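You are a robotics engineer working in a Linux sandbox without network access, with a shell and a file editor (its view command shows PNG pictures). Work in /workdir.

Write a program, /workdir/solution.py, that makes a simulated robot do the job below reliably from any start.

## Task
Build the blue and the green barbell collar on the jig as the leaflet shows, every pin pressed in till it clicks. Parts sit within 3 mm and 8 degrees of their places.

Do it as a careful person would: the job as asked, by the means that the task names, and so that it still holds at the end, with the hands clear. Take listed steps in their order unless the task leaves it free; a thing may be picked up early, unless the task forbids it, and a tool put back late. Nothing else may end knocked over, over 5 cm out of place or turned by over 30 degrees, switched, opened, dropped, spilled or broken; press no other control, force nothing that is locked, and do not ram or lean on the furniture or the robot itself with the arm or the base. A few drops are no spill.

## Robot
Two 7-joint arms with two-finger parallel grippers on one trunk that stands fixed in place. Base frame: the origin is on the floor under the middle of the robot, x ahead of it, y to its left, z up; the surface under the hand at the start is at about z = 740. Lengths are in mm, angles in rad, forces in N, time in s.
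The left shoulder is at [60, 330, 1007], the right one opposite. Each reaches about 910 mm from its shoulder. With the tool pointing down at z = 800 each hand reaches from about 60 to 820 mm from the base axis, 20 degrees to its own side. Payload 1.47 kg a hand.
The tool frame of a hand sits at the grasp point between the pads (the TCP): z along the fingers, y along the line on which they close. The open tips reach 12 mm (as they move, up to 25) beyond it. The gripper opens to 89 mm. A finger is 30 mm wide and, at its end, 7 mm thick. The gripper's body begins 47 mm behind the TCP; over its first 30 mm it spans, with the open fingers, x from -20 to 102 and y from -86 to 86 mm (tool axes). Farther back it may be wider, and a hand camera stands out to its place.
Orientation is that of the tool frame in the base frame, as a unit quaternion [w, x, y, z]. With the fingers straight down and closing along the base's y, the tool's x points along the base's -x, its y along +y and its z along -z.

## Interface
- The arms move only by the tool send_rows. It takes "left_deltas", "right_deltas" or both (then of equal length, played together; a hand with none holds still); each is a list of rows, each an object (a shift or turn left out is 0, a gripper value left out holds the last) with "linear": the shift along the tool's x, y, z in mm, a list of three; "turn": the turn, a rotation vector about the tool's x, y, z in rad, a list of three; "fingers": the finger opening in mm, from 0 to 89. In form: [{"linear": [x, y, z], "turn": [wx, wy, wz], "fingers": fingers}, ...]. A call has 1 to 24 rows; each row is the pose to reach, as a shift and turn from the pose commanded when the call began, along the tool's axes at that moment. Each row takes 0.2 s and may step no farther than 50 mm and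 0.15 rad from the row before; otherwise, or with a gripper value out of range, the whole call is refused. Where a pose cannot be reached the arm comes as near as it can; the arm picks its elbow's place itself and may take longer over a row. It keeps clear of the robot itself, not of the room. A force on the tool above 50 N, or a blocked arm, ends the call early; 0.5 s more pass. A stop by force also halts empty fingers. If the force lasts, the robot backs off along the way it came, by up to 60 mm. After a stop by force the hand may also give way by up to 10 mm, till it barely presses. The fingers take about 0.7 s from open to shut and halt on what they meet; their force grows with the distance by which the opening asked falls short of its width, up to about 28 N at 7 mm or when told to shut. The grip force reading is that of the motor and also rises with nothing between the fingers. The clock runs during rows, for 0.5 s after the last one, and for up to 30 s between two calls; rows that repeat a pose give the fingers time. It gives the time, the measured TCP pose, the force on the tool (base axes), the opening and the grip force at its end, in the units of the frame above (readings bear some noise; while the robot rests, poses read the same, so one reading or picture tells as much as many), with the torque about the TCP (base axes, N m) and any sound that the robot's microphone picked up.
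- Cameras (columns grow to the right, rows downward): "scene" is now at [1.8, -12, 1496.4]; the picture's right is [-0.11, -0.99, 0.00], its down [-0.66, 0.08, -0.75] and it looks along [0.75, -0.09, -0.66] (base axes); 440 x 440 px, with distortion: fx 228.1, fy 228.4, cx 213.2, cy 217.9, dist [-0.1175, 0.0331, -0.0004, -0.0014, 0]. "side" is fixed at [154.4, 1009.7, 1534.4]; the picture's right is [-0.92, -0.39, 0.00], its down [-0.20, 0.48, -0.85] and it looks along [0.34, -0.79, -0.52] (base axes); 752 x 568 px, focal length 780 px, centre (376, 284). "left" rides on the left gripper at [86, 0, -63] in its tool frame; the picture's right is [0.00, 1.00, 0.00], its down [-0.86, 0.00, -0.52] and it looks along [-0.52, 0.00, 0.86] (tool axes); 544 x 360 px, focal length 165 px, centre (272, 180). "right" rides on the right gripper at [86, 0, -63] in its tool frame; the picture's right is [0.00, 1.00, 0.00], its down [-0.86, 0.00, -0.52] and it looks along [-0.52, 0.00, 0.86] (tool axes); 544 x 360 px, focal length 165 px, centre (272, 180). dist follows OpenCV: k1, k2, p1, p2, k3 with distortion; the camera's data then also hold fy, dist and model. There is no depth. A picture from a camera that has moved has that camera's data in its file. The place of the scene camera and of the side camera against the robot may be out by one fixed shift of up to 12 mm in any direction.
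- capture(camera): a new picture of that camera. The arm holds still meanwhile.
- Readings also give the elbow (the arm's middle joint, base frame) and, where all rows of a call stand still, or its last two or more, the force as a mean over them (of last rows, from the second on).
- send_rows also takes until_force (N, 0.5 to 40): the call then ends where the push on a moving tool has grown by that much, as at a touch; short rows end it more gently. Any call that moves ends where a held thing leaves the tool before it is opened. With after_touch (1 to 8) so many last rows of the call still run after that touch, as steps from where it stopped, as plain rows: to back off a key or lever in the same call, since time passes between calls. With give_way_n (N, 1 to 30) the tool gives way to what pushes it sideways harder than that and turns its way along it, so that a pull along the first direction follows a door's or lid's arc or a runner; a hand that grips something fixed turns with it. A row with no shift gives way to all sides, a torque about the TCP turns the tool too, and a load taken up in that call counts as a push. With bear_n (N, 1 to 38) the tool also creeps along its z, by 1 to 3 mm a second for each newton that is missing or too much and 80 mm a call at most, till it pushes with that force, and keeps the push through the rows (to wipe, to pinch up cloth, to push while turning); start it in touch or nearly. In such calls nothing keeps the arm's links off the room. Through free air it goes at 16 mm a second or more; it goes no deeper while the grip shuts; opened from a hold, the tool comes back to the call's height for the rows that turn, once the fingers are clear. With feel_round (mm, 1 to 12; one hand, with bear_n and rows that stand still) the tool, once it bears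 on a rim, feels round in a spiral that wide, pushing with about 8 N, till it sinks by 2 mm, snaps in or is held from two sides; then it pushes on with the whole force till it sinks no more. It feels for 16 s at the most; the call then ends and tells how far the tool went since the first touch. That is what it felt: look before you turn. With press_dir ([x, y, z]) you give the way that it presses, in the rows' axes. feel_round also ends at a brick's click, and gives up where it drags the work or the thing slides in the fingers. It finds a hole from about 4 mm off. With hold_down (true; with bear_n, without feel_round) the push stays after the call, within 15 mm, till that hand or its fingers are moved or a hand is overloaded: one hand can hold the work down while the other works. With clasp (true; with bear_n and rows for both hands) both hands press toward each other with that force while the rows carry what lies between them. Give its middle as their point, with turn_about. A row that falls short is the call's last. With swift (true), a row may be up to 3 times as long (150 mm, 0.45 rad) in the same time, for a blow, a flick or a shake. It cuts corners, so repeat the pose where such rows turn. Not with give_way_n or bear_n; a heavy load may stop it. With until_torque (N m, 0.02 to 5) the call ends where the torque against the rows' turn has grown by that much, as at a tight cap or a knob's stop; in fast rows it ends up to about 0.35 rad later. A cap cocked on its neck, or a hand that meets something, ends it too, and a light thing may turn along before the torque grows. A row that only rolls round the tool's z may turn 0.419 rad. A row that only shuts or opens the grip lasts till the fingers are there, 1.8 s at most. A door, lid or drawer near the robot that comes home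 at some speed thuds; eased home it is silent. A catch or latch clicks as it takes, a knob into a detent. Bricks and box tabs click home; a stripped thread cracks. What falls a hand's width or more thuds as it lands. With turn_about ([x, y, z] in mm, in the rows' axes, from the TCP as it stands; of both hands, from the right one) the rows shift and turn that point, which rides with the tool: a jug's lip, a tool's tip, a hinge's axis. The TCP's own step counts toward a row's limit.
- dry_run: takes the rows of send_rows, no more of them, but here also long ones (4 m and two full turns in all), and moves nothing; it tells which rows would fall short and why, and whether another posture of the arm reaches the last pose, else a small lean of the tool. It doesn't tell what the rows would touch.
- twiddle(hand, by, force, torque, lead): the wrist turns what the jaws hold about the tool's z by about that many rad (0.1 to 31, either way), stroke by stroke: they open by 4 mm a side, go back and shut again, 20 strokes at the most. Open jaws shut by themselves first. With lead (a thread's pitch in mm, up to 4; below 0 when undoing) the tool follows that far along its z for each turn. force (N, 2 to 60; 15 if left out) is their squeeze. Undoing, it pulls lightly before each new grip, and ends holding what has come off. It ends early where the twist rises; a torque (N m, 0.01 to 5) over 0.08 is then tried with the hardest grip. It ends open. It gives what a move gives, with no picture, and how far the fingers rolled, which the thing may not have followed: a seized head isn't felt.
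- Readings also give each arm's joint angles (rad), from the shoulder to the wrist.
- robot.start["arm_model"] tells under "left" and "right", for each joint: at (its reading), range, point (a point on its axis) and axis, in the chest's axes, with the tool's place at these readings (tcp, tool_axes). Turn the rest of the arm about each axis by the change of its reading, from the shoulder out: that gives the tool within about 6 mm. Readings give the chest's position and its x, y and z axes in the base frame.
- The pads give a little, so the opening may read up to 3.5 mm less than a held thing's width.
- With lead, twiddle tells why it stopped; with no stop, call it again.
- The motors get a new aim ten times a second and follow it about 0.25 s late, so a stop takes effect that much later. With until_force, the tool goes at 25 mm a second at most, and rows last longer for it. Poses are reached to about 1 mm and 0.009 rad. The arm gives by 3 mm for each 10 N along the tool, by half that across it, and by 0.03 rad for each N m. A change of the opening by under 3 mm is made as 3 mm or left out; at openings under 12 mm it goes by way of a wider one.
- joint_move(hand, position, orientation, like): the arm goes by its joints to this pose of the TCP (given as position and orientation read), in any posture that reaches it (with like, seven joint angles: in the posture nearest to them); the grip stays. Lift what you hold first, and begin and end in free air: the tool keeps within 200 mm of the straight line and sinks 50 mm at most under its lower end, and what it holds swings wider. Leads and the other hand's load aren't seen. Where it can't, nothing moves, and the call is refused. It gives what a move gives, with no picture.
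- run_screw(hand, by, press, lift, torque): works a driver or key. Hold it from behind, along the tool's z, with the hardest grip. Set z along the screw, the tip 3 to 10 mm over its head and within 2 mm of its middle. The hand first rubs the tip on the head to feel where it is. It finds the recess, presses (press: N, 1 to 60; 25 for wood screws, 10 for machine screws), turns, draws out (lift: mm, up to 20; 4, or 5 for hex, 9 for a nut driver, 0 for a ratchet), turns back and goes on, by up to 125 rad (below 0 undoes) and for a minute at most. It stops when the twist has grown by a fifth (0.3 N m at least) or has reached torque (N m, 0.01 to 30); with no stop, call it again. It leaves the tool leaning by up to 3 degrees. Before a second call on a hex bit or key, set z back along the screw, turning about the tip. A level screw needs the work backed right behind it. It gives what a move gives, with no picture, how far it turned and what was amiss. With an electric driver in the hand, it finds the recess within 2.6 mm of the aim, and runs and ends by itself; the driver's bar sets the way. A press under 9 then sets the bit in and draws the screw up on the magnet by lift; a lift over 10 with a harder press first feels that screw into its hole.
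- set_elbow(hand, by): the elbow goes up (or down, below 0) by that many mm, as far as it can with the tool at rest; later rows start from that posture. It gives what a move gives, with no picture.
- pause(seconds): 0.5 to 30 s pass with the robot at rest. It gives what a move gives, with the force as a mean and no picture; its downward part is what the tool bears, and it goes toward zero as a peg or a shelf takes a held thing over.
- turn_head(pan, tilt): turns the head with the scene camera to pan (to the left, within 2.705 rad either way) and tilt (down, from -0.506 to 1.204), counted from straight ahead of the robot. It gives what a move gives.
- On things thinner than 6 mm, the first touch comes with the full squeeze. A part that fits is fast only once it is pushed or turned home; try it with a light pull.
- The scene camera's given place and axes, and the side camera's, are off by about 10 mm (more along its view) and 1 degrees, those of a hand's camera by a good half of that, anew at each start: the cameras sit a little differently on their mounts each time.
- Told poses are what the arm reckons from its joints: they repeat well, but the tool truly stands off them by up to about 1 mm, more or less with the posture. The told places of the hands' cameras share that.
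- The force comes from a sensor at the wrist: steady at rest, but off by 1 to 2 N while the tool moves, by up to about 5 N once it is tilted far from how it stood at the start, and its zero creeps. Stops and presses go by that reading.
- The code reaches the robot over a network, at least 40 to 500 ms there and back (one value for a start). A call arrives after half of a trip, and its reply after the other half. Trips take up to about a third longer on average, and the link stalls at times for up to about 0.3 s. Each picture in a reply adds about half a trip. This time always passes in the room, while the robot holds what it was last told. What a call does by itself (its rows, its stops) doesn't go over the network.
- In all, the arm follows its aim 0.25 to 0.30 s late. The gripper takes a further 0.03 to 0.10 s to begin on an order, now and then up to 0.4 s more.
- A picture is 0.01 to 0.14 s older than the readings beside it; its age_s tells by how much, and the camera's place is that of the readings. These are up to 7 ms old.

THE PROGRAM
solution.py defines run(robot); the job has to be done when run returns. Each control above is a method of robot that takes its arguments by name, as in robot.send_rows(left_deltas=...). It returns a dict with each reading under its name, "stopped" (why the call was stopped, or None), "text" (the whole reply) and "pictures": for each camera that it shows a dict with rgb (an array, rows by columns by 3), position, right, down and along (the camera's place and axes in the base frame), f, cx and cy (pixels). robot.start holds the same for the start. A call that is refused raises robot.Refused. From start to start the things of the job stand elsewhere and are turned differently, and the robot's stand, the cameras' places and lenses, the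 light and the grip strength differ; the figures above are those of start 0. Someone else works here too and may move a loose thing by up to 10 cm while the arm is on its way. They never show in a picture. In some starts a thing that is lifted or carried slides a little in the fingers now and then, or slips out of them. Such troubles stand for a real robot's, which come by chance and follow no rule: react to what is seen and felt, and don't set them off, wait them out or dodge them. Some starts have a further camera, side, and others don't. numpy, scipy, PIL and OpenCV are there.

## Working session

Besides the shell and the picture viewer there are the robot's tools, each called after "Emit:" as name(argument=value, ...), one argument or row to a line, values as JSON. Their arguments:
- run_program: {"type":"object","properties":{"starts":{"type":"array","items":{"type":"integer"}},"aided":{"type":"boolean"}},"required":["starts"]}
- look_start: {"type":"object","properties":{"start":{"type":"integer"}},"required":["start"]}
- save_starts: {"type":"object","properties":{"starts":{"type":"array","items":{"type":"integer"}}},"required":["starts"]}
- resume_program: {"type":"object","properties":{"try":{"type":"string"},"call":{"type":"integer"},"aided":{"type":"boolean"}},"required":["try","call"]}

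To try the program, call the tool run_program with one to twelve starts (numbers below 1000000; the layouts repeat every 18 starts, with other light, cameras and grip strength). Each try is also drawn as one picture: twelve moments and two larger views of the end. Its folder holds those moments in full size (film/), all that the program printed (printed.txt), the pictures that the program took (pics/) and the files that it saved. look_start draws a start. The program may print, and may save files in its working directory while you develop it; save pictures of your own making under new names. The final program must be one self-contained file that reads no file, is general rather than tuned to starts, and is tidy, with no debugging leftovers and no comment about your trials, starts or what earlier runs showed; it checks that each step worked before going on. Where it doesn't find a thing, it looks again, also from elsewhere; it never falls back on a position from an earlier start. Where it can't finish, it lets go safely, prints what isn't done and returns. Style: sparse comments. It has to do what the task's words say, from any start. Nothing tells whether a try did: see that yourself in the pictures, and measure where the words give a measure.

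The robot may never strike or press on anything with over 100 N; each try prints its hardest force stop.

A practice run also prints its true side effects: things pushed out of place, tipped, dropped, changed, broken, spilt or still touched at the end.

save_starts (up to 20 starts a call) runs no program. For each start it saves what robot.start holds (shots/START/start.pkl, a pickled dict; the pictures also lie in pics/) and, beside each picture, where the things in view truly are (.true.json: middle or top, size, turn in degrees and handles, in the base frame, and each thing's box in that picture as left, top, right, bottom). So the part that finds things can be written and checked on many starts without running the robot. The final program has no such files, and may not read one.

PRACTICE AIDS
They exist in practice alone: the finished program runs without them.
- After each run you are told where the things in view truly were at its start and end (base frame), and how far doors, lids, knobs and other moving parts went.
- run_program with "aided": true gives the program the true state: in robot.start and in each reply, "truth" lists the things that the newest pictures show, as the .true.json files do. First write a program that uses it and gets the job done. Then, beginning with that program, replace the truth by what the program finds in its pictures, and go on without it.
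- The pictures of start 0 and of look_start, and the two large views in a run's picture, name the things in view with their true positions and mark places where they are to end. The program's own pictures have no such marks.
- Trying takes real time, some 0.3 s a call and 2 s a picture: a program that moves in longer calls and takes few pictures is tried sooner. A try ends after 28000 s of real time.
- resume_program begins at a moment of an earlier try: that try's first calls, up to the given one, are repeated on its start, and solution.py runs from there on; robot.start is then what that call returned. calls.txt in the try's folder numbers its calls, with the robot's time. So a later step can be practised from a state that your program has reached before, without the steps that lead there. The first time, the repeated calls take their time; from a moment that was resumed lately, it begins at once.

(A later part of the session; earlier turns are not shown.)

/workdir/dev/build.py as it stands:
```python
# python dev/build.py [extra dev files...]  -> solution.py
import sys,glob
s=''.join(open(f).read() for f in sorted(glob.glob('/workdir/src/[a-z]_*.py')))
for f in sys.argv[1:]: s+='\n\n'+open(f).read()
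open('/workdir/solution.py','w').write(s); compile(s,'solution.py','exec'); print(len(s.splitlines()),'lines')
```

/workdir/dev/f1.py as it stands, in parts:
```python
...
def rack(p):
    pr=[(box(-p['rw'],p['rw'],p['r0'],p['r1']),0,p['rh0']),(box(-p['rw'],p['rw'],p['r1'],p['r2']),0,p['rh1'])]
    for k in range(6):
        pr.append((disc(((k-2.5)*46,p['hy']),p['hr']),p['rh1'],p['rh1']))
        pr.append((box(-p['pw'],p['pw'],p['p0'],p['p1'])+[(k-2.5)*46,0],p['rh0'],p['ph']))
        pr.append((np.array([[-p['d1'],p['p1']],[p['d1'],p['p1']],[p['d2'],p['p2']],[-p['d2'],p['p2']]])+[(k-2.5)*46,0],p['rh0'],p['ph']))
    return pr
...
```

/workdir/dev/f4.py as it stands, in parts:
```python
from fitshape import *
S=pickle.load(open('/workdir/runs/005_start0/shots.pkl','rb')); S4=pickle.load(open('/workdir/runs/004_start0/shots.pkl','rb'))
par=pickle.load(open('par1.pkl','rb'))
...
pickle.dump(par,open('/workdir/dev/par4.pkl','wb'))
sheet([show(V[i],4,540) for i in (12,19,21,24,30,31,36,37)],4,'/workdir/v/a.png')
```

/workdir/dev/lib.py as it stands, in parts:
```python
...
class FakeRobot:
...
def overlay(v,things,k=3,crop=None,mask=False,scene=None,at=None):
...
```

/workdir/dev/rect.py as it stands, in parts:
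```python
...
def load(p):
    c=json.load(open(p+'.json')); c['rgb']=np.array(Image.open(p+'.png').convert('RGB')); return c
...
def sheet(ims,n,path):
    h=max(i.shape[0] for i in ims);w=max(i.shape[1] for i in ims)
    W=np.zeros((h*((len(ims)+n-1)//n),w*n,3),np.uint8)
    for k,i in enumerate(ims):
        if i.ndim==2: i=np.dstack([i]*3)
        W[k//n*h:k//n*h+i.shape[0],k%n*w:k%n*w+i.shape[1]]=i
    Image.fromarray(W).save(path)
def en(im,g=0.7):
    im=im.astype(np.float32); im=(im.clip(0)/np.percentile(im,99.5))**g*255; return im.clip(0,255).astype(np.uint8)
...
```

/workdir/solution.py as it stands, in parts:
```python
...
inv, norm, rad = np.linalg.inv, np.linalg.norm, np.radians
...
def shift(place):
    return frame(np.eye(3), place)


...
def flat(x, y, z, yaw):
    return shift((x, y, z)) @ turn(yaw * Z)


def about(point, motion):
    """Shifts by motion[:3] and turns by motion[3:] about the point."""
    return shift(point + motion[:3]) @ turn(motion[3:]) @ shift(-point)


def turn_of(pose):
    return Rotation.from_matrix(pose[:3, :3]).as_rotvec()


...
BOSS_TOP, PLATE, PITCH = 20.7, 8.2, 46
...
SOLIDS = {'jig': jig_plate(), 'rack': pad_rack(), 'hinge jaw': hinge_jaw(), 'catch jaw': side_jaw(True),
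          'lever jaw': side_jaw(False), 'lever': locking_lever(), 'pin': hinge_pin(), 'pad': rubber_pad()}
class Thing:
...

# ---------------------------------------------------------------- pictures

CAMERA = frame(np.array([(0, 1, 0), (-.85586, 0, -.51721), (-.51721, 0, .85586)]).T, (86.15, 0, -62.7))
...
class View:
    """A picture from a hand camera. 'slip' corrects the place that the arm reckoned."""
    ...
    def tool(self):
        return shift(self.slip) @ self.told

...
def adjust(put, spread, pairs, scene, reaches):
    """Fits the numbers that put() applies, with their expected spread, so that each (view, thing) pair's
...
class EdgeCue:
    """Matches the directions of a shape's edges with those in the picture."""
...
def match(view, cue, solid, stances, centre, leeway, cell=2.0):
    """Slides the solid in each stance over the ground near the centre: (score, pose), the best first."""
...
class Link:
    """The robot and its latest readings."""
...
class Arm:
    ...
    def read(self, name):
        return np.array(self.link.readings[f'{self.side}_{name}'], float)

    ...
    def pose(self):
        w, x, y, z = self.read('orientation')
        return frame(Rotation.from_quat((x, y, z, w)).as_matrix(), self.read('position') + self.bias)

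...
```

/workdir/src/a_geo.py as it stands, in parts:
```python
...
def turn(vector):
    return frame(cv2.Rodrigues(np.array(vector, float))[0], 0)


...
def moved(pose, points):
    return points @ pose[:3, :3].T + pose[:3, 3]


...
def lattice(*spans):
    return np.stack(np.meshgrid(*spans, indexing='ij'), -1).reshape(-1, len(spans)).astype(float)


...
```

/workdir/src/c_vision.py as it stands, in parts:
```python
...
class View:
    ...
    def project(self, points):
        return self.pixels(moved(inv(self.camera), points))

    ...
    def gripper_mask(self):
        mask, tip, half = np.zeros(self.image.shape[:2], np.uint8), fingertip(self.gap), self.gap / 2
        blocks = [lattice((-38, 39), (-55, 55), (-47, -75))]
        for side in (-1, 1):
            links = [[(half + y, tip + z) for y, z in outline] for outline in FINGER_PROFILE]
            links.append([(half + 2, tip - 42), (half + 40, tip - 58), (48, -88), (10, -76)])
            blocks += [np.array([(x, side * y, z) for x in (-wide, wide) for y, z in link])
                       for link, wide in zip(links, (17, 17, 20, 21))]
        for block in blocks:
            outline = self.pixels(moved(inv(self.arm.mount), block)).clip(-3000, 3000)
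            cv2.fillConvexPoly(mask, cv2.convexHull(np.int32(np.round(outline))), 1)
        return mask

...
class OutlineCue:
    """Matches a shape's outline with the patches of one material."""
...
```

```bash
cd /workdir; grep -h reset runs/0{07,08,09,10}*/printed.txt; cut -c1-170 runs/007*/printed.txt
```

```text
reset 6.1 None [-0.127 -0.461 -0.016  2.3   -0.009  1.302 -1.883] [0.1 0.1 0.2] [ -23.2 -320.1 1293.1]
reset 7.8 None [-0.124 -0.463 -0.021  2.3   -0.009  1.306 -1.876] [-1.1  0.7 -0.1] [ -22.9  321.1 1293.1]
reset 6.1 None [-0.108 -0.461 -0.031  2.299 -0.012  1.306 -1.88 ] [0.1 0.2 0.3] [ -23.2 -323.  1293.1]
reset 8.0 None [-0.124 -0.459 -0.023  2.299 -0.005  1.304 -1.888] [-0.2  0.8 -0.3] [ -22.1  321.1 1292.9]
reset 2.7 None [-0.122 -0.466 -0.023  2.304 -0.007  1.299 -1.887] [-0.6  0.1 -0.1] [ -24.  -320.9 1292.1]
reset 4.5 None [-0.124 -0.459 -0.019  2.299 -0.01   1.302 -1.88 ] [0.2 0.7 0.3] [ -22.8  320.9 1293. ]
reset 2.7 None [-0.122 -0.457 -0.019  2.297 -0.01   1.304 -1.881] [ 0.  -0.2 -0.4] [ -22.  -321.1 1292.8]
reset 4.6 None [-0.126 -0.464 -0.021  2.304 -0.003  1.299 -1.885] [-0.2  0.2  0.1] [ -23.9  320.9 1292.1]
reset 6.1 None [-0.127 -0.461 -0.016  2.3   -0.009  1.302 -1.883] [0.1 0.1 0.2] [ -23.2 -320.1 1293.1]
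reset 7.8 None [-0.124 -0.463 -0.021  2.3   -0.009  1.306 -1.876] [-1.1  0.7 -0.1] [ -22.9  321.1 1293.1]
left cal 0 [ 453. -102.  912.] err [-3.5 -0.9 -0.7] cam-read [0.8  0.36 0.99] roll -2.44 [ 0.483  0.459  0.433  1.637 -0.213  1.094 -2.306]
left cal 0 [508. -38. 852.] err [ 0.6 -0.8  0.2] cam-read [0.35 0.46 0.77] roll -1.48 [ 0.293  0.483  0.33   1.81   0.269  0.834 -1.606]
left cal 0 [ 421. -174.  884.] err [-0.2  0.4 -0.2] cam-read [0.61 0.48 0.67] roll 0.0 [ 0.915  0.759  0.054  1.161 -0.035  1.4    0.017]
left cal 0 [ 336. -139.  852.] err [1.3 0.2 0.5] cam-read [ 0.28 -0.01  0.32] roll 1.51 [ 1.381  0.37  -0.253  1.958 -0.354  0.81   1.677]
left cal 0 [ 463. -156.  875.] err [-0.7 -0.9  0.2] cam-read [0.28 0.19 0.45] roll 2.46 [ 1.14   0.663 -0.354  1.417  0.239  1.103  2.323]
left cal 0 [ 476. -120.  821.] err [-0.1 -0.1 -0.1] cam-read [0.33 0.17 0.62] roll 1.54 [ 1.08   0.648 -0.253  1.595 -0.023  0.908  1.539]
left cal 0 [ 413. -114.  865.] err [-0.4  0.3 -0.5] cam-read [0.21 0.11 0.78] roll -1.29 [ 0.771  0.496  0.264  1.686 -0.426  1.098 -1.038]
left survey 0 [608. -83. 873.] err [ 0.3 -0.9  0.1] cam-read [0.11 0.03 0.29] roll -2.54 [ 0.478  1.051  0.398  0.738 -0.293  1.461 -2.466]
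left survey 0 [606. 131. 875.] err [-0.8  0.   0.2] cam-read [0.43 0.14 0.73] roll -2.54 [ 0.03   0.49   0.38   1.689 -0.206  1.007 -2.414]
left survey 0 [493. 176. 856.] err [ 0.3 -0.7 -0.6] cam-read [0.63 0.42 0.75] roll -2.29 [-0.133  0.25   0.408  2.075  0.124  1.005 -2.328]
left survey 0 [359. 146. 856.] err [ 0.   0.6 -0.2] cam-read [0.68 0.69 0.61] roll -2.36 [-0.063 -0.106  0.508  2.468  0.29   0.969 -2.522]
left survey 0 [352. -82. 856.] err [ 0.2 -0.1  0. ] cam-read [0.11 0.23 0.3 ] roll -2.26 [ 0.288  0.445  0.656  1.883 -0.063  1.059 -2.182]
right cal 0 [ 453. -222.  912.] err [-0.6  0.3  0.3] cam-read [ 0.35  0.73 -0.94] roll -2.44 [ 0.175 -0.141  0.093  2.361  0.016  0.918 -2.457]
right cal 0 [ 475. -291.  852.] err [-0.  -0.2  0.1] cam-read [ 0.48  0.43 -0.69] roll -1.63 [ 0.023  0.005 -0.066  2.421  0.52   0.761 -1.88 ]
right cal 0 [ 426. -156.  884.] err [-0.7 -0.1 -0.8] cam-read [ 0.85  0.56 -0.66] roll 0.0 [ 0.234  0.024  0.213  2.241 -0.007  1.051  0.003]
right cal 0 [ 354. -157.  852.] err [-0.1  0.2  0.2] cam-read [ 0.41  0.66 -0.67] roll 1.71 [ 0.209 -0.271  0.499  2.684 -0.337  0.716  1.812]
right cal 0 [ 470. -170.  875.] err [0.4 0.7 0.4] cam-read [ 0.49  0.37 -0.74] roll 2.46 [ 0.014  0.031  0.363  2.292 -0.021  0.82   2.477]
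right cal 0 [ 495. -189.  821.] err [-0.2 -0.1  0.3] cam-read [ 0.36  0.7  -0.77] roll 1.63 [ 0.019  0.202  0.354  2.271 -0.37   0.714  1.838]
right cal 0 [ 421. -207.  865.] err [ 0.3 -0.  -0.9] cam-read [ 0.87  0.83 -0.89] roll -1.18 [-0.016 -0.084  0.464  2.442 -0.279  0.88  -1.051]
right survey 0 [ 606. -253.  873.] err [-0.  -0.1 -0.4] cam-read [ 0.38  0.6  -0.56] roll -2.57 [-0.3    0.466  0.494  1.749 -0.187  1.058 -2.445]
right survey 0 [ 602. -462.  875.] err [-0.5  0.3  1.5] cam-read [ 0.66  0.72 -0.53] roll -2.55 [-0.527  0.403  0.328  1.805 -0.157  0.962 -2.44 ]
right survey 0 [ 461. -521.  856.] err [ 0.7  0.  -1. ] cam-read [ 0.82  0.8  -0.65] roll -2.3 [-0.761  0.194  0.236  2.135  0.19   0.997 -2.384]
right survey 0 [ 316. -501.  856.] err [-0.3 -0.2  0.1] cam-read [ 0.67  0.75 -0.77] roll -2.39 [-0.831 -0.234  0.129  2.608  0.253  0.967 -2.522]
right survey 0 [ 340. -274.  856.] err [0.6 0.3 0.2] cam-read [ 0.67  0.61 -1.  ] roll -2.41 [-0.387 -0.335  0.463  2.665  0.384  1.016 -2.642]
reset 6.1 None [-0.108 -0.461 -0.031  2.299 -0.012  1.306 -1.88 ] [0.1 0.2 0.3] [ -23.2 -323.  1293.1]
reset 8.0 None [-0.124 -0.459 -0.023  2.299 -0.005  1.304 -1.888] [-0.2  0.8 -0.3] [ -22.1  321.1 1292.9]
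left cal 0 [561. -46. 912.] err [ 0.9  0.2 -2.1] cam-read [-0.04 -0.38  0.96] roll -2.44 [ 0.389  0.614  0.354  1.388 -0.225  1.18  -2.314]
left cal 0 [606.  21. 852.] err [-0.   0.4  0.3] cam-read [-0.11 -0.21  0.17] roll -1.43 [ 0.195  0.623  0.269  1.578  0.244  0.915 -1.557]
left cal 0 [ 531. -116.  884.] err [-0.1 -0.2 -1.1] cam-read [-0.24  0.06  0.58] roll 0.0 [ 0.773  0.935 -0.03   0.857  0.021  1.529 -0.01 ]
left cal 0 [448. -94. 852.] err [-0.3 -0.1 -0.1] cam-read [-0.4  -0.49  0.66] roll 1.48 [ 1.323  0.485 -0.438  1.834 -0.204  0.82   1.56 ]
left cal 0 [ 573. -100.  875.] err [ 0.1 -0.  -0.3] cam-read [-0.38 -0.27  0.71] roll 2.46 [ 0.962  0.845 -0.45   1.138  0.358  1.232  2.286]
left cal 0 [589. -70. 821.] err [0.2 0.3 0.2] cam-read [-0.21 -0.25  0.67] roll 1.5 [ 0.934  0.848 -0.354  1.278  0.098  1.042  1.466]
left cal 0 [523. -60. 865.] err [0.4 0.  0.1] cam-read [-0.18 -0.27  0.55] roll -1.32 [ 0.682  0.613  0.138  1.487 -0.365  1.147 -1.107]
left survey 2 [685. -27. 893.] err [-0.6  0.9  0.1] cam-read [-0.44 -0.59  0.27] roll -2.54 [ 0.407  1.03   0.328  0.731 -0.339  1.353 -2.405]
left survey 0 [714. 189. 875.] err [ 0.8 -0.4 -0.2] cam-read [-0.44 -0.44  0.62] roll -2.54 [ 0.028  0.822  0.309  1.136 -0.239  1.218 -2.431]
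left survey 0 [595. 239. 856.] err [ 0.1  0.1 -0.3] cam-read [-0.19 -0.41  0.24] roll -2.24 [-0.166  0.497  0.305  1.709  0.07   1.114 -2.264]
left survey 0 [460. 214. 856.] err [-0.2 -0.4 -0.2] cam-read [-0.22 -0.31  0.75] roll -2.32 [-0.194  0.113  0.391  2.239  0.187  0.981 -2.398]
left survey 0 [458. -14. 856.] err [-0.3 -0.2  0.5] cam-read [-0.15  0.02  0.56] roll -2.25 [ 0.162  0.487  0.546  1.787 -0.042  1.089 -2.19 ]
right cal 0 [ 561. -166.  912.] err [ 0.3  0.4 -0.2] cam-read [-0.86 -0.96 -0.68] roll -2.44 [ 0.168  0.244  0.161  1.902 -0.045  0.995 -2.414]
right cal 0 [ 587. -235.  852.] err [-0.7 -0.3  0.1] cam-read [-0.66 -0.53 -0.21] roll -1.52 [ 0.012  0.332  0.056  1.995  0.452  0.82  -1.751]
right cal 0 [ 534. -100.  884.] err [ 0.2 -0.3  0.1] cam-read [-0.31 -0.24 -0.59] roll 0.0 [ 0.515  0.405 -0.073  1.724  0.026  1.189 -0.017]
right cal 0 [ 460. -102.  852.] err [ 0.2  0.1 -0. ] cam-read [-0.6  -0.05 -0.55] roll 1.59 [ 0.862  0.129 -0.225  2.278 -0.468  0.756  1.813]
right cal 0 [ 577. -114.  875.] err [ 0.1  0.4 -0.7] cam-read [-0.57 -0.46 -0.37] roll 2.46 [ 0.663  0.415 -0.304  1.791  0.147  0.962  2.361]
right cal 0 [ 601. -134.  821.] err [ 0.3 -0.5  0.7] cam-read [-0.52 -0.41 -0.22] roll 1.56 [ 0.585  0.525 -0.209  1.785 -0.098  0.836  1.597]
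right cal 0 [ 528. -151.  865.] err [-0.5 -0.1 -0.8] cam-read [-0.63 -0.17 -0.23] roll -1.24 [ 0.258  0.286  0.216  1.988 -0.368  0.988 -1.042]
right survey 0 [ 715. -196.  873.] err [ 0.1 -0.5  1.2] cam-read [-0.91 -0.43 -0.66] roll -2.55 [-0.005  0.915  0.372  0.981 -0.248  1.361 -2.454]
right survey 0 [ 711. -405.  875.] err [-0.8  0.4 -0.9] cam-read [-0.54  0.06 -0.28] roll -2.54 [-0.283  0.74   0.25   1.269 -0.178  1.148 -2.452]
right survey 0 [ 578. -462.  856.] err [0.2 0.6 0.9] cam-read [-0.53 -0.88 -0.48] roll -2.25 [-0.525  0.466  0.232  1.742  0.11   1.112 -2.286]
right survey 0 [ 437. -443.  856.] err [-0.1 -0.6  0.1] cam-read [-0.73 -0.64 -0.23] roll -2.33 [-0.611  0.04   0.227  2.32   0.22   0.972 -2.44 ]
right survey 0 [ 450. -216.  856.] err [0.5 0.6 0.8] cam-read [-0.49 -0.9  -0.44] roll -2.33 [-0.293  0.084  0.489  2.274  0.192  0.976 -2.409]
reset 2.7 None [-0.122 -0.466 -0.023  2.304 -0.007  1.299 -1.887] [-0.6  0.1 -0.1] [ -24.  -320.9 1292.1]
reset 4.5 None [-0.124 -0.459 -0.019  2.299 -0.01   1.302 -1.88 ] [0.2 0.7 0.3] [ -22.8  320.9 1293. ]
left cal 0 [605.  58. 912.] err [-1.7 -1.5 -0.6] cam-read [-0.19 -0.4   0.96] roll -2.44 [ 0.257  0.525  0.271  1.506 -0.147  1.126 -2.356]
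left cal 0 [639. 127. 852.] err [-0.1  0.1  0.2] cam-read [-0.42 -1.27  0.5 ] roll -1.44 [ 0.089  0.572  0.176  1.641  0.318  0.906 -1.611]
left cal 0 [577. -10. 884.] err [ 0.9 -0.3  0.8] cam-read [ 0.61 -0.81 -0.03] roll 0.0 [ 0.637  0.759 -0.093  1.159  0.063  1.401 -0.031]
left cal 0 [498.   1. 852.] err [-0.2 -0.3 -0.3] cam-read [ 0.4  -0.09  0.45] roll 1.51 [ 1.203  0.412 -0.489  1.953 -0.222  0.782  1.587]
left cal 0 [620.   5. 875.] err [-0.2  0.6  0. ] cam-read [-0.36  0.07  0.24] roll 2.46 [ 0.859  0.757 -0.499  1.302  0.361  1.175  2.271]
left cal 0 [639.  30. 821.] err [ 0.3 -0.2 -0.5] cam-read [0.53 0.02 0.17] roll 1.51 [ 0.791  0.808 -0.377  1.36   0.122  1.002  1.447]
left cal 0 [570.  43. 865.] err [-0.2 -0.2  0.3] cam-read [-0.08 -1.18  0.19] roll -1.3 [ 0.527  0.541  0.094  1.599 -0.342  1.107 -1.096]
left survey 2 [729.  77. 893.] err [ 0.6 -0.8 -0.6] cam-read [-0.46 -0.94  0.05] roll -2.54 [ 0.253  0.998  0.298  0.787 -0.307  1.319 -2.417]
left survey 0 [757. 295. 875.] err [-0.6  0.5  0.2] cam-read [-0.43 -1.2   0.31] roll -2.54 [-0.065  0.984  0.257  0.84  -0.22   1.346 -2.459]
left survey 0 [631. 350. 856.] err [-0.4 -0.2  0.1] cam-read [-0.03 -0.96  0.29] roll -2.22 [-0.309  0.588  0.253  1.56   0.075  1.169 -2.257]
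left survey 0 [494. 328. 856.] err [ 0.2 -0.3 -0.7] cam-read [-0.08 -1.04  0.23] roll -2.31 [-0.38   0.162  0.305  2.176  0.182  0.984 -2.388]
left survey 0 [498. 101. 856.] err [ 0.5 -0.7  0.4] cam-read [-0.63 -0.57  0.37] roll -2.27 [-0.059  0.377  0.506  1.925  0.031  1.047 -2.25 ]
right cal 0 [605. -62. 912.] err [ 0.7 -1.1 -1.1] cam-read [ 0.14 -1.06 -0.76] roll -2.44 [ 0.251  0.529  0.265  1.501 -0.15   1.134 -2.351]
right cal 0 [ 639. -131.  852.] err [ 0.2  0.1 -1. ] cam-read [ 0.18 -0.87 -0.59] roll -1.44 [ 0.082  0.569  0.176  1.651  0.319  0.899 -1.613]
right cal 0 [577.   6. 884.] err [-0.4 -0.2  0.9] cam-read [ 0.12 -0.83 -0.8 ] roll 0.0 [ 0.634  0.742 -0.089  1.19   0.058  1.389 -0.033]
right cal 0 [499.  -4. 852.] err [0.2 0.6 0.3] cam-read [ 0.05 -1.08 -0.84] roll 1.51 [ 1.187  0.407 -0.478  1.955 -0.227  0.789  1.593]
right cal 0 [620.  -9. 875.] err [-0.2 -0.1 -0.2] cam-read [ 0.03 -0.91 -0.46] roll 2.46 [ 0.848  0.747 -0.489  1.316  0.358  1.166  2.265]
right cal 0 [639. -33. 821.] err [ 0.2 -0.3  0.1] cam-read [ 0.07 -0.72 -0.51] roll 1.51 [ 0.791  0.798 -0.375  1.377  0.106  0.991  1.459]
right cal 0 [570. -47. 865.] err [0.3 0.5 0. ] cam-read [-0.15 -0.9  -0.68] roll -1.3 [ 0.522  0.539  0.094  1.602 -0.342  1.108 -1.101]
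right survey 2 [729. -81. 893.] err [-0.1 -0.3 -0.3] cam-read [-0.18 -0.63 -1.1 ] roll -2.53 [ 0.241  0.983  0.298  0.813 -0.304  1.312 -2.414]
right survey 0 [ 757. -299.  875.] err [-0.  -0.   0.5] cam-read [ 0.53 -0.19 -0.51] roll -2.54 [-0.07   0.972  0.255  0.86  -0.22   1.33  -2.459]
right survey 0 [ 631. -354.  856.] err [-0.2  0.9 -0.4] cam-read [ 0.28 -0.68 -0.93] roll -2.22 [-0.314  0.59   0.251  1.557  0.079  1.173 -2.251]
right survey 0 [ 493. -332.  856.] err [-0.2 -0.3 -0.6] cam-read [ 0.23 -1.19 -0.6 ] roll -2.31 [-0.389  0.161  0.302  2.178  0.182  0.986 -2.389]
right survey 0 [ 498. -105.  856.] err [0.1 0.8 0.5] cam-read [ 0.13 -1.06 -1.09] roll -2.27 [-0.068  0.367  0.506  1.937  0.033  1.04  -2.253]
reset 2.7 None [-0.122 -0.457 -0.019  2.297 -0.01   1.304 -1.881] [ 0.  -0.2 -0.4] [ -22.  -321.1 1292.8]
reset 4.6 None [-0.126 -0.464 -0.021  2.304 -0.003  1.299 -1.885] [-0.2  0.2  0.1] [ -23.9  320.9 1292.1]
left cal 0 [605.  54. 912.] err [-1.7 -0.4 -2.6] cam-read [0.28 0.2  0.78] roll -2.44 [ 0.262  0.541  0.276  1.489 -0.159  1.14  -2.349]
left cal 0 [640. 123. 852.] err [0.7 0.5 0.6] cam-read [ 0.06 -0.06  0.44] roll -1.44 [ 0.084  0.581  0.187  1.628  0.316  0.911 -1.609]
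left cal 0 [577. -14. 884.] err [ 0.2 -0.7 -0.9] cam-read [ 0.51 -0.06  0.33] roll 0.0 [ 0.644  0.77  -0.089  1.147  0.056  1.405 -0.026]
left cal 0 [498.  -3. 852.] err [-0.5 -0.5 -0.4] cam-read [0.22 0.33 0.61] roll 1.51 [ 1.206  0.419 -0.489  1.941 -0.216  0.791  1.583]
left cal 0 [620.   1. 875.] err [0.1 0.1 0.3] cam-read [0.41 0.37 0.68] roll 2.46 [ 0.857  0.766 -0.496  1.288  0.367  1.178  2.267]
left cal 0 [639.  26. 821.] err [0.3 0.6 0.2] cam-read [0.06 0.13 0.86] roll 1.51 [ 0.805  0.812 -0.384  1.354  0.113  1.002  1.456]
left cal 0 [570.  39. 865.] err [0.5 0.2 0.6] cam-read [ 0.13 -0.02  0.54] roll -1.3 [ 0.529  0.553  0.098  1.578 -0.335  1.121 -1.11 ]
left survey 2 [729.  73. 893.] err [-0.3 -0.6 -0.1] cam-read [0.4  0.55 0.76] roll -2.54 [ 0.258  1.     0.3    0.782 -0.307  1.323 -2.417]
left survey 0 [757. 291. 875.] err [-0.6 -0.   0.2] cam-read [ 0.2  -0.05  0.54] roll -2.54 [-0.063  0.969  0.258  0.869 -0.222  1.321 -2.456]
left survey 0 [631. 346. 856.] err [ 0.4 -0.  -0.2] cam-read [0.26 0.02 0.64] roll -2.22 [-0.3    0.588  0.251  1.557  0.075  1.169 -2.255]
left survey 0 [494. 324. 856.] err [-0.2 -0.1  0.8] cam-read [0.46 0.23 0.33] roll -2.31 [-0.37   0.166  0.304  2.168  0.178  0.998 -2.384]
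left survey 0 [499.  96. 856.] err [ 0.4 -0.5  0.5] cam-read [0.42 0.41 0.55] roll -2.27 [-0.051  0.382  0.504  1.918  0.033  1.047 -2.251]
right cal 0 [605. -66. 912.] err [0.2 1.2 1.4] cam-read [ 0.55  0.11 -0.78] roll -2.44 [ 0.25   0.515  0.26   1.515 -0.14   1.124 -2.354]
right cal 0 [ 639. -135.  852.] err [-0.1 -0.7 -0.1] cam-read [ 0.67 -0.02 -0.39] roll -1.45 [ 0.08   0.565  0.168  1.649  0.325  0.911 -1.621]
right cal 0 [577.   2. 884.] err [ 0.1 -0.3 -0.1] cam-read [ 0.44  0.55 -0.38] roll 0.0 [ 0.632  0.728 -0.096  1.215  0.061  1.372 -0.033]
right cal 0 [499.  -8. 852.] err [0.2 0.3 0.1] cam-read [ 0.42  0.6  -0.55] roll 1.51 [ 1.197  0.401 -0.492  1.967 -0.23   0.78   1.592]
right cal 0 [620. -13. 875.] err [-0.2 -0.2 -0.3] cam-read [ 0.27  0.01 -0.51] roll 2.46 [ 0.855  0.742 -0.501  1.328  0.361  1.162  2.264]
right cal 0 [640. -37. 821.] err [-0.2  0.6  0.3] cam-read [ 0.61  0.22 -0.3 ] roll 1.51 [ 0.792  0.794 -0.382  1.382  0.115  0.991  1.456]
right cal 0 [570. -51. 865.] err [ 0.8 -0.2 -0.2] cam-read [ 0.47  0.6  -0.27] roll -1.3 [ 0.515  0.532  0.091  1.613 -0.332  1.101 -1.107]
right survey 2 [729. -85. 893.] err [-0.5 -0.2  0.2] cam-read [ 0.47  0.35 -0.48] roll -2.53 [ 0.237  0.967  0.291  0.838 -0.3    1.302 -2.407]
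right survey 0 [ 757. -304.  875.] err [ 0.2 -0.5  0.4] cam-read [ 0.36  0.52 -0.23] roll -2.54 [-0.073  0.974  0.248  0.855 -0.215  1.332 -2.461]
right survey 0 [ 630. -358.  856.] err [0.1 0.2 0.3] cam-read [ 0.56  0.57 -0.77] roll -2.22 [-0.316  0.585  0.243  1.562  0.08   1.166 -2.26 ]
right survey 0 [ 493. -337.  856.] err [0.1 0.3 0. ] cam-read [ 0.32  0.27 -0.36] roll -2.31 [-0.386  0.164  0.29   2.171  0.18   0.997 -2.389]
right survey 0 [ 498. -109.  856.] err [0.8 0.6 0.4] cam-read [ 0.63  0.01 -0.18] roll -2.27 [-0.07   0.361  0.496  1.943  0.044  1.04  -2.257]grep: runs/008*/printed.txt: No such file or directory
grep: runs/009*/printed.txt: No such file or directory
grep: runs/010*/printed.txt: No such file or directory
```

```bash
cd /workdir
cat > /tmp/a.py <<'E'
exec(open('/workdir/dev/lib.py').read())
def pads_of(rack): return [Thing('pad','black',rack.pose@shift(((k-2.5)*PITCH,-.6,0))) for k in range(6)]
def calibrate(arm,views,jig,rack,say=True):
    rows=[];seen=[]
    for v in views:
        s,p=match(v,EdgeCue(),jig.solid,[jig.pose],jig.middle,40,2)[0]
        if s>.25: rows.append(np.c_[np.eye(2),-v.tool[:2,:2]]); seen.append(p[:2,3])
    sol=np.linalg.lstsq(np.vstack(rows),np.concatenate(seen),rcond=None)[0]
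    m0=shift((sol[2],sol[3],0))@arm.mount; d=shift(np.r_[sol[:2]-jig.pose[:2,3],0])
    j0=d@jig.pose; r0=j0@shift((0,-188,-PLATE)); pads=pads_of(rack)
    def put(x):
        arm.mount=m0@about(0*X,x[:6]); jig.pose=j0@flat(*x[6:10]); rack.pose=r0@flat(x[10],x[11],x[8]+x[13],x[12])
        for p,q in zip(pads,pads_of(rack)): p.pose=q.pose
    sp=[8,8,8,.02,.02,.02,10,10,5,.05,10,10,.05,.3]
    t0=time.time();q=adjust(put,sp,[(v,t) for v in views for t in (jig,rack)],[jig,rack]+pads,(8,6,4,3,2))
    print(arm.side,'q %.2f %d'%q,'mount',arm.mount[:3,3]-CAMERA[:3,3],turn_of(inv(CAMERA)@arm.mount)*100,'jig',jig.pose[:3,3],np.degrees(turn_of(jig.pose)[2]).round(2),'rack',rack.pose[:3,3],'t %.1f'%(time.time()-t0))
    out=[]
    for v in views:
        def put2(x): v.slip=x.copy()
        q=adjust(put2,[1,1,1],[(v,jig),(v,rack)],[jig,rack]+pads,(2,2)); out.append(np.r_[v.slip,q[0]])
    if say: print(np.array(out).T)
def load_run(d):
    st,shots=pickle.load(open(d+'/shots.pkl','rb')); L=Link(FakeRobot(st)); arms={h:Arm(L,h) for h in ('left','right')}
    V=[]
    for tag,h,pic,gap in shots: v=View(arms[h],pic,gap); v.tag=tag; V.append(v)
    v=View(arms['left'],st['pictures']['left'],89)
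    J=match(v,EdgeCue(),SOLIDS['jig'],[flat(0,0,748,rad(d-90)) for d in range(-21,22,3)],np.array([600,-50]),250,4)[0][1]
    jig=Thing('jig','',J); rack=Thing('rack','wood',J@shift((0,-188,-PLATE)))
    for h in arms: calibrate(arms[h],[v for v in V if v.arm.side==h and v.tag=='cal'],jig,rack,'006' in d or '7' == d[-1])
    return dict(arms=arms,V=V,jig=jig,rack=rack,pads=pads_of(rack),st=st)
out={}
for d in sorted(glob.glob('/workdir/runs/00[67]_*')):
    print(d); R=load_run(d)
    out[int(d.split('start')[1])]=(d,{h:a.mount for h,a in R['arms'].items()},R['jig'].pose,R['rack'].pose)
    if d[-1]=='7': sheet([overlay(v,[R['jig'],R['rack']]+R['pads'],1,mask=True) for v in R['V'][:12]],3,'/workdir/v/a.png')
pickle.dump(out,open('/workdir/dev/cal.pkl','wb'))
E
python /tmp/a.py
```

```text
/workdir/runs/006_start1
left q 0.89 6137 mount [10.75 -2.13 -0.54] [ 0.97  0.89 -0.25] jig [ 673.77 -102.95  749.22] -90.11 rack [ 485.61 -102.6   740.91] t 0.5
[[ 0.44 -0.2   0.08 -0.17 -0.16  0.13 -0.03]
 [-0.38 -0.31  0.07 -0.2   0.23  0.19  0.08]
 [ 0.72  0.29 -0.12  0.09 -0.19 -0.29 -0.07]
 [ 0.94  0.94  0.95  0.87  0.95  0.94  0.93]]
right q 0.92 5820 mount [ 1.48  2.34 -1.29] [-0.7   0.43  1.22] jig [ 675.29 -103.33  748.55] -90.12 rack [ 487.15 -103.02  739.88] t 0.5
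[[-0.08  0.28 -0.01 -0.13  0.11 -0.02 -0.07]
 [ 0.14 -0.09  0.23 -0.24 -0.09  0.03 -0.01]
 [-0.06  0.1   0.18  0.11  0.19 -0.07 -0.02]
 [ 0.94  0.92  0.94  0.9   0.95  0.93  0.91]]
/workdir/runs/007_start13
left q 0.90 5927 mount [ 1.6   5.56 -8.06] [0.01 0.86 0.92] jig [ 525.29 -152.3   748.34] -90.1 rack [ 336.92 -152.15  739.94] t 0.5
right q 0.59 5622 mount [  1.78   0.57 -13.23] [ 0.79 -1.06 -0.53] jig [ 525.99 -152.38  748.18] -90.11 rack [ 335.99 -150.97  739.76] t 0.5
/workdir/runs/007_start5
left q 0.90 5957 mount [ 1.64 -2.87  2.23] [ 0.51  0.76 -0.32] jig [ 624.93 -103.13  749.89] -89.98 rack [ 436.6  -103.03  741.05] t 0.5
right q 0.90 5957 mount [0.78 1.96 7.75] [-0.38  0.69 -0.04] jig [ 625.58 -103.41  747.75] -90.07 rack [ 437.14 -103.14  738.72] t 0.5
/workdir/runs/007_start7
left q 0.92 5579 mount [ -2.69   0.69 -10.47] [ 1.77  0.22 -0.76] jig [675.34  -3.57 749.81] -89.98 rack [487.07  -3.43 741.14] t 0.5
[[-0.32  0.35 -0.04 -0.07  0.23 -0.01  0.08]
 [-0.1  -0.19 -0.07  0.05 -0.   -0.04  0.04]
 [-0.66  0.2   0.29 -0.06  0.11  0.28 -0.13]
 [ 0.93  0.93  0.97  0.91  0.94  0.94  0.95]]
right q 0.88 6018 mount [ 5.74 -2.59 -1.7 ] [-0.66 -1.02  0.76] jig [675.46  -4.59 748.3 ] -89.98 rack [487.24  -4.58 739.71] t 0.5
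[[-0.11  0.21 -0.02 -0.06  0.03  0.01  0.03]
 [ 0.27 -0.16  0.07  0.05  0.07 -0.09 -0.15]
 [ 0.21  0.33  0.08  0.16  0.   -0.07 -0.19]
 [ 0.9   0.8   0.92  0.89  0.88  0.89  0.93]]
/workdir/runs/007_start9
left q 0.35 5545 mount [-14.05  -4.91   8.52] [1.02 0.79 4.19] jig [676.77  -2.58 745.62] -92.72 rack [490.09   7.36 736.8 ] t 0.5
right q 0.69 5793 mount [-2.46 -1.59  6.05] [ 0.43 -0.12  0.12] jig [675.39  -2.61 748.27] -89.96 rack [492.18  -0.62 739.81] t 0.5
```

View /workdir/v/a.png

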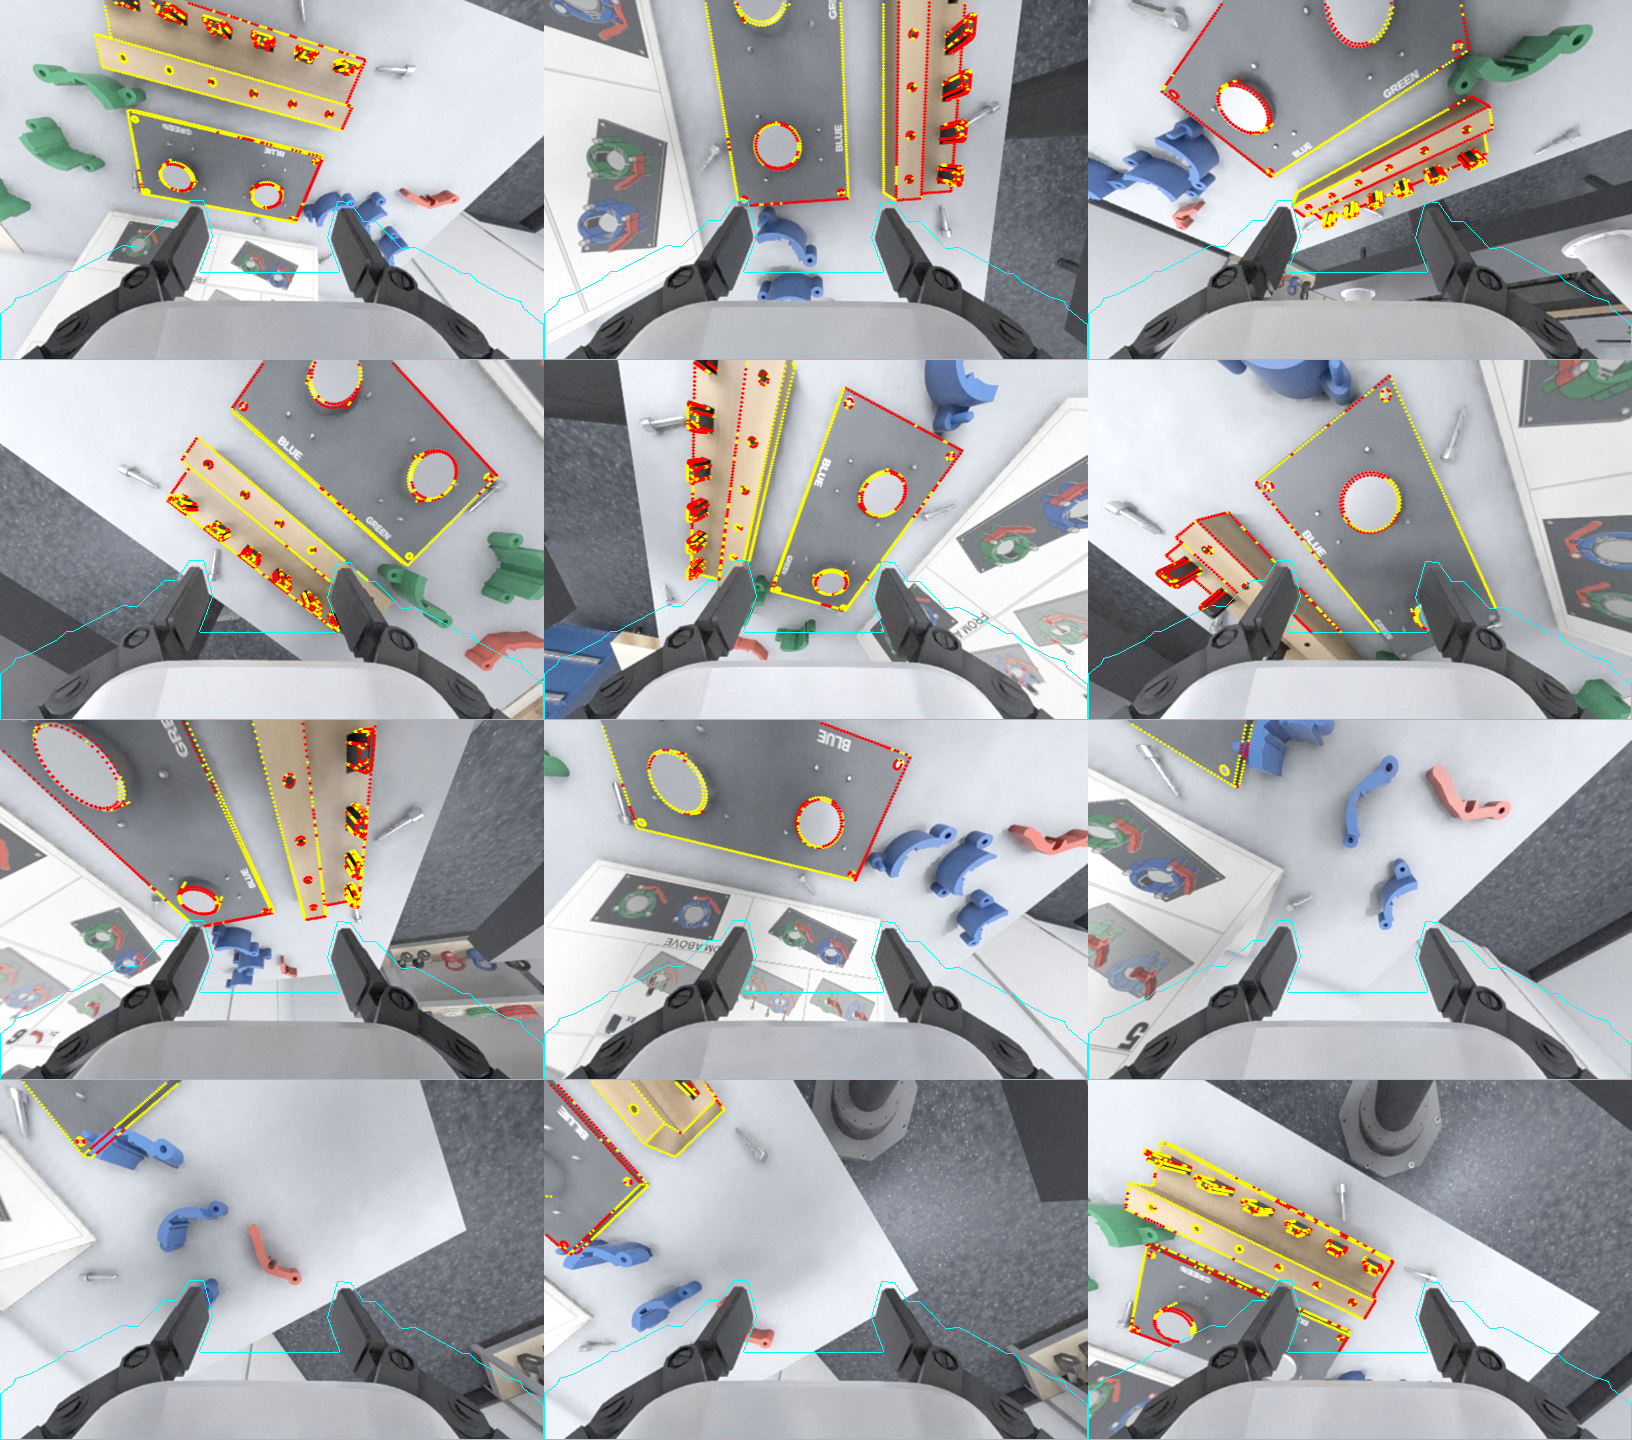

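```bash
cd /workdir && sed -i 's/(-47, -75))\]/(-53, -75))]/' src/c_vision.py && cat > /tmp/b.py <<'E'
exec(open('/workdir/dev/lib.py').read())
d='/workdir/runs/007_start9'
st,shots=pickle.load(open(d+'/shots.pkl','rb')); L=Link(FakeRobot(st)); arms={h:Arm(L,h) for h in ('left','right')}
V=[View(arms[h],pic,gap) for tag,h,pic,gap in shots if tag=='cal']
J=flat(675,-3,748,-np.pi/2)
for v in V:
    s,p=match(v,EdgeCue(),SOLIDS['jig'],[J],np.array([681,-3]),40,2)[0]
    s3,p3=match(v,EdgeCue(),SOLIDS['jig'],[J],np.array([681,-3]),40,4)[0]
    s2,p2=match(v,OutlineCue('wood'),SOLIDS['rack'],[J@shift((0,-188,-8))],np.array([518,-3]),40,2)[0]
    print(v.arm.side,'%.2f'%s,p[:2,3].round(),'%.2f'%s3,p3[:2,3].round(),'%.2f'%s2,p2[:2,3].round())
sheet([en(v.image) for v in V[:3]+V[7:10]],3,'/workdir/v/a.png')
E
python /tmp/b.py
```

```text
left 0.39 [674. -21.] 0.52 [672.  -3.] 0.54 [473.   3.]
left 0.27 [670.  -3.] 0.27 [672.  -3.] 0.40 [467.   3.]
left 0.30 [688.   3.] 0.34 [688.   1.] 0.61 [491. -25.]
left 0.33 [690. -21.] 0.30 [688. -11.] 0.40 [493.  29.]
left 0.34 [672. -11.] 0.40 [676.  13.] 0.58 [471.  -9.]
left 0.25 [670.  15.] 0.26 [672.  13.] 0.36 [475. -43.]
left 0.30 [676.  -7.] 0.35 [684. -11.] 0.43 [481.   1.]
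right 0.58 [678.   3.] 0.60 [680.   5.] 0.58 [487.  -3.]
right 0.40 [680.  -5.] 0.40 [680.  -3.] 0.46 [485.  -7.]
right 0.44 [678.  -9.] 0.42 [680.  -7.] 0.66 [485. -15.]
right 0.49 [678.   1.] 0.50 [676.   1.] 0.62 [485.  -7.]
right 0.57 [676.  -5.] 0.59 [676.   1.] 0.31 [481.   5.]
right 0.35 [676.  -7.] 0.33 [672.  -7.] 0.37 [479. -13.]
right 0.43 [682.  -5.] 0.47 [680.  -3.] 0.52 [487. -11.]
```

View /workdir/v/a.png

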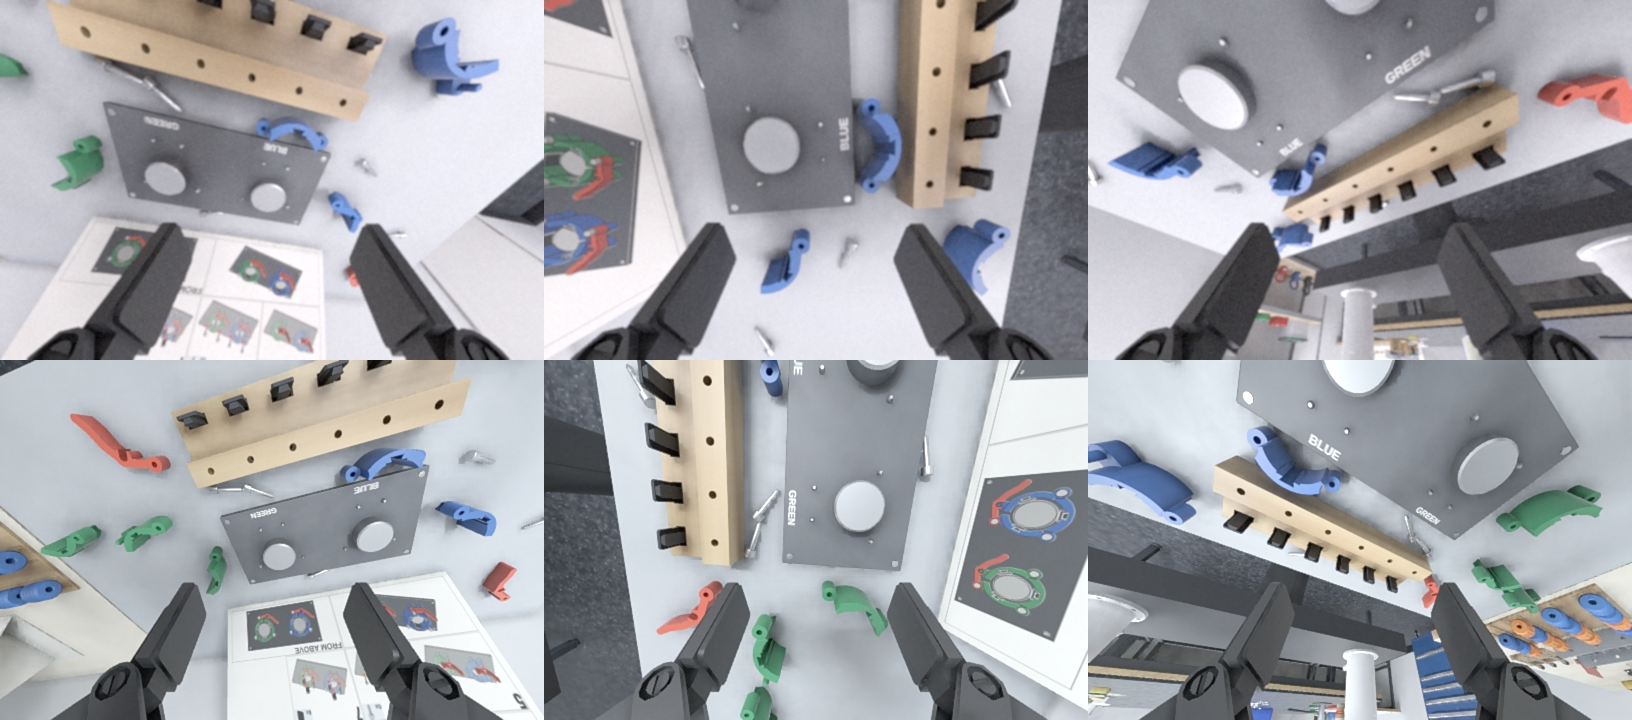

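```bash
cd /workdir && python - <<'E'
s=open('/tmp/a.py').read()
a=s.index("    rows=[];seen=[]"); b=s.index("    sol=np.linalg")
s=s[:a]+'''    trials=[]
    for tz in range(-15,16,5):
        arm.mount=shift(tz*Z)@CAMERA
        found=[match(v,EdgeCue(),jig.solid,[jig.pose],jig.middle,45,3)[0] for v in views]
        trials.append((sum(s for s,_ in found),tz,found))
    _,tz,found=max(trials,key=lambda t:t[0]); arm.mount=shift(tz*Z)@CAMERA
    rows=[np.c_[np.eye(2),-v.tool[:2,:2]] for v in views]; seen=[p[:2,3] for _,p in found]
    print(tz,np.array([s for s,_ in found]))
'''+s[b:]
s=s.replace("(8,6,4,3,2)","(8,8,6,4,3,2,2)").replace("'006' in d or '7' == d[-1]","False")
open('/tmp/a.py','w').write(s)
E
python /tmp/a.py
```

```text
/workdir/runs/006_start1
0 [0.78 0.58 0.63 0.62 0.72 0.55 0.57]
left q 0.90 6192 mount [10.73 -2.12 -0.55] [ 0.98  0.89 -0.25] jig [ 673.77 -102.95  749.22] -90.11 rack [ 485.62 -102.6   740.92] t 0.7
0 [0.77 0.46 0.54 0.7  0.77 0.62 0.49]
right q 0.92 5907 mount [ 1.48  2.34 -1.32] [-0.69  0.42  1.24] jig [ 675.31 -103.34  748.58] -90.13 rack [ 487.14 -103.    739.9 ] t 0.6
/workdir/runs/007_start13
-5 [0.74 0.65 0.59 0.54 0.66 0.53 0.72]
left q 0.90 6027 mount [ 1.63  5.54 -8.07] [0.   0.86 0.92] jig [ 525.29 -152.3   748.34] -90.11 rack [ 336.92 -152.14  739.93] t 0.6
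-10 [0.82 0.46 0.51 0.68 0.82 0.58 0.53]
right q 0.81 5754 mount [  1.91   0.66 -13.04] [ 0.74 -1.09 -0.46] jig [ 526.04 -152.46  748.06] -90.16 rack [ 337.87 -151.75  739.46] t 0.7
/workdir/runs/007_start5
5 [0.82 0.53 0.57 0.6  0.75 0.56 0.64]
left q 0.90 6007 mount [ 1.67 -2.87  2.21] [ 0.5   0.76 -0.34] jig [ 624.94 -103.12  749.91] -89.97 rack [ 436.59 -103.03  741.06] t 0.7
5 [0.8  0.44 0.51 0.64 0.77 0.6  0.51]
right q 0.90 5958 mount [0.78 1.96 7.75] [-0.38  0.69 -0.04] jig [ 625.58 -103.41  747.75] -90.07 rack [ 437.14 -103.15  738.72] t 0.7
/workdir/runs/007_start7
-5 [0.75 0.51 0.5  0.61 0.77 0.57 0.53]
left q 0.92 5673 mount [ -2.69   0.7  -10.49] [ 1.78  0.22 -0.77] jig [675.34  -3.57 749.83] -89.98 rack [487.07  -3.44 741.15] t 0.7
-5 [0.74 0.51 0.5  0.62 0.77 0.52 0.56]
right q 0.88 6093 mount [ 5.73 -2.59 -1.73] [-0.65 -1.02  0.77] jig [675.47  -4.59 748.32] -89.99 rack [487.24  -4.57 739.73] t 0.7
/workdir/runs/007_start9
15 [0.73 0.37 0.4  0.41 0.65 0.39 0.42]
left q 0.84 5405 mount [-12.16   0.12  16.99] [-1.17  0.27 -0.82] jig [675.49  -3.36 750.33] -89.84 rack [487.22  -3.81 741.88] t 0.6
5 [0.72 0.45 0.47 0.56 0.76 0.55 0.53]
right q 0.94 5727 mount [-2.58 -1.47  5.94] [ 0.49 -0.17  0.14] jig [675.39  -2.63 748.34] -89.98 rack [487.09  -2.61 739.8 ] t 0.6
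```

```bash
cd /workdir && cat >> dev/lib.py <<'E'
def load_cal(n):
    d,m,J,R=pickle.load(open('/workdir/dev/cal.pkl','rb'))[n]
    st,shots=pickle.load(open(d+'/shots.pkl','rb')); L=Link(FakeRobot(st)); arms={h:Arm(L,h) for h in ('left','right')}
    for h in arms: arms[h].mount=m[h]
    V=[]
    for tag,h,pic,gap in shots: v=View(arms[h],pic,gap); v.tag=tag; V.append(v)
    jig=Thing('jig','',J); rack=Thing('rack','wood',R)
    for h in arms:
        W=[v for v in V if v.arm.side==h]
        def put(x):
            for v in W: v.slip=x.copy()
        adjust(put,[2,2,2],[(v,t) for v in W if v.tag=='cal' for t in (jig,rack)],[jig,rack],(4,2))
    V0=[View(arms[h],st['pictures'][h],89) for h in arms]
    return st,arms,V,V0,jig,rack
def plane(v,T,x0,x1,y0,y1,s):
    g=lattice(np.arange(y1,y0,-1/s),np.arange(x0,x1,1/s),[0])[:,[1,0,2]]; n=len(np.arange(y1,y0,-1/s))
    return en(cv2.remap(v.image,np.float32(v.project(moved(T,g))).reshape(n,-1,2),None,cv2.INTER_CUBIC))
E
cat > /tmp/b.py <<'E'
exec(open('/workdir/dev/lib.py').read())
st,arms,V,V0,jig,rack=load_cal(7)
T=jig.pose@shift((0,123,-8.2))@turn(rad(60)*X)
ims=[]
for v in (V0[0],V0[1],V[1],V[7],V[13],V[19]):
    im=plane(v,T,-260,260,-30,340,1.5)
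    for x in range(-250,251,50):
        for y in range(0,340,50): cv2.drawMarker(im,(int((x+260)*1.5),int((340-y)*1.5)),(255,0,255),cv2.MARKER_CROSS,6,1)
    ims.append(im)
sheet(ims,2,'/workdir/v/a.png')
E
python /tmp/b.py
```

```text
(no output)
```

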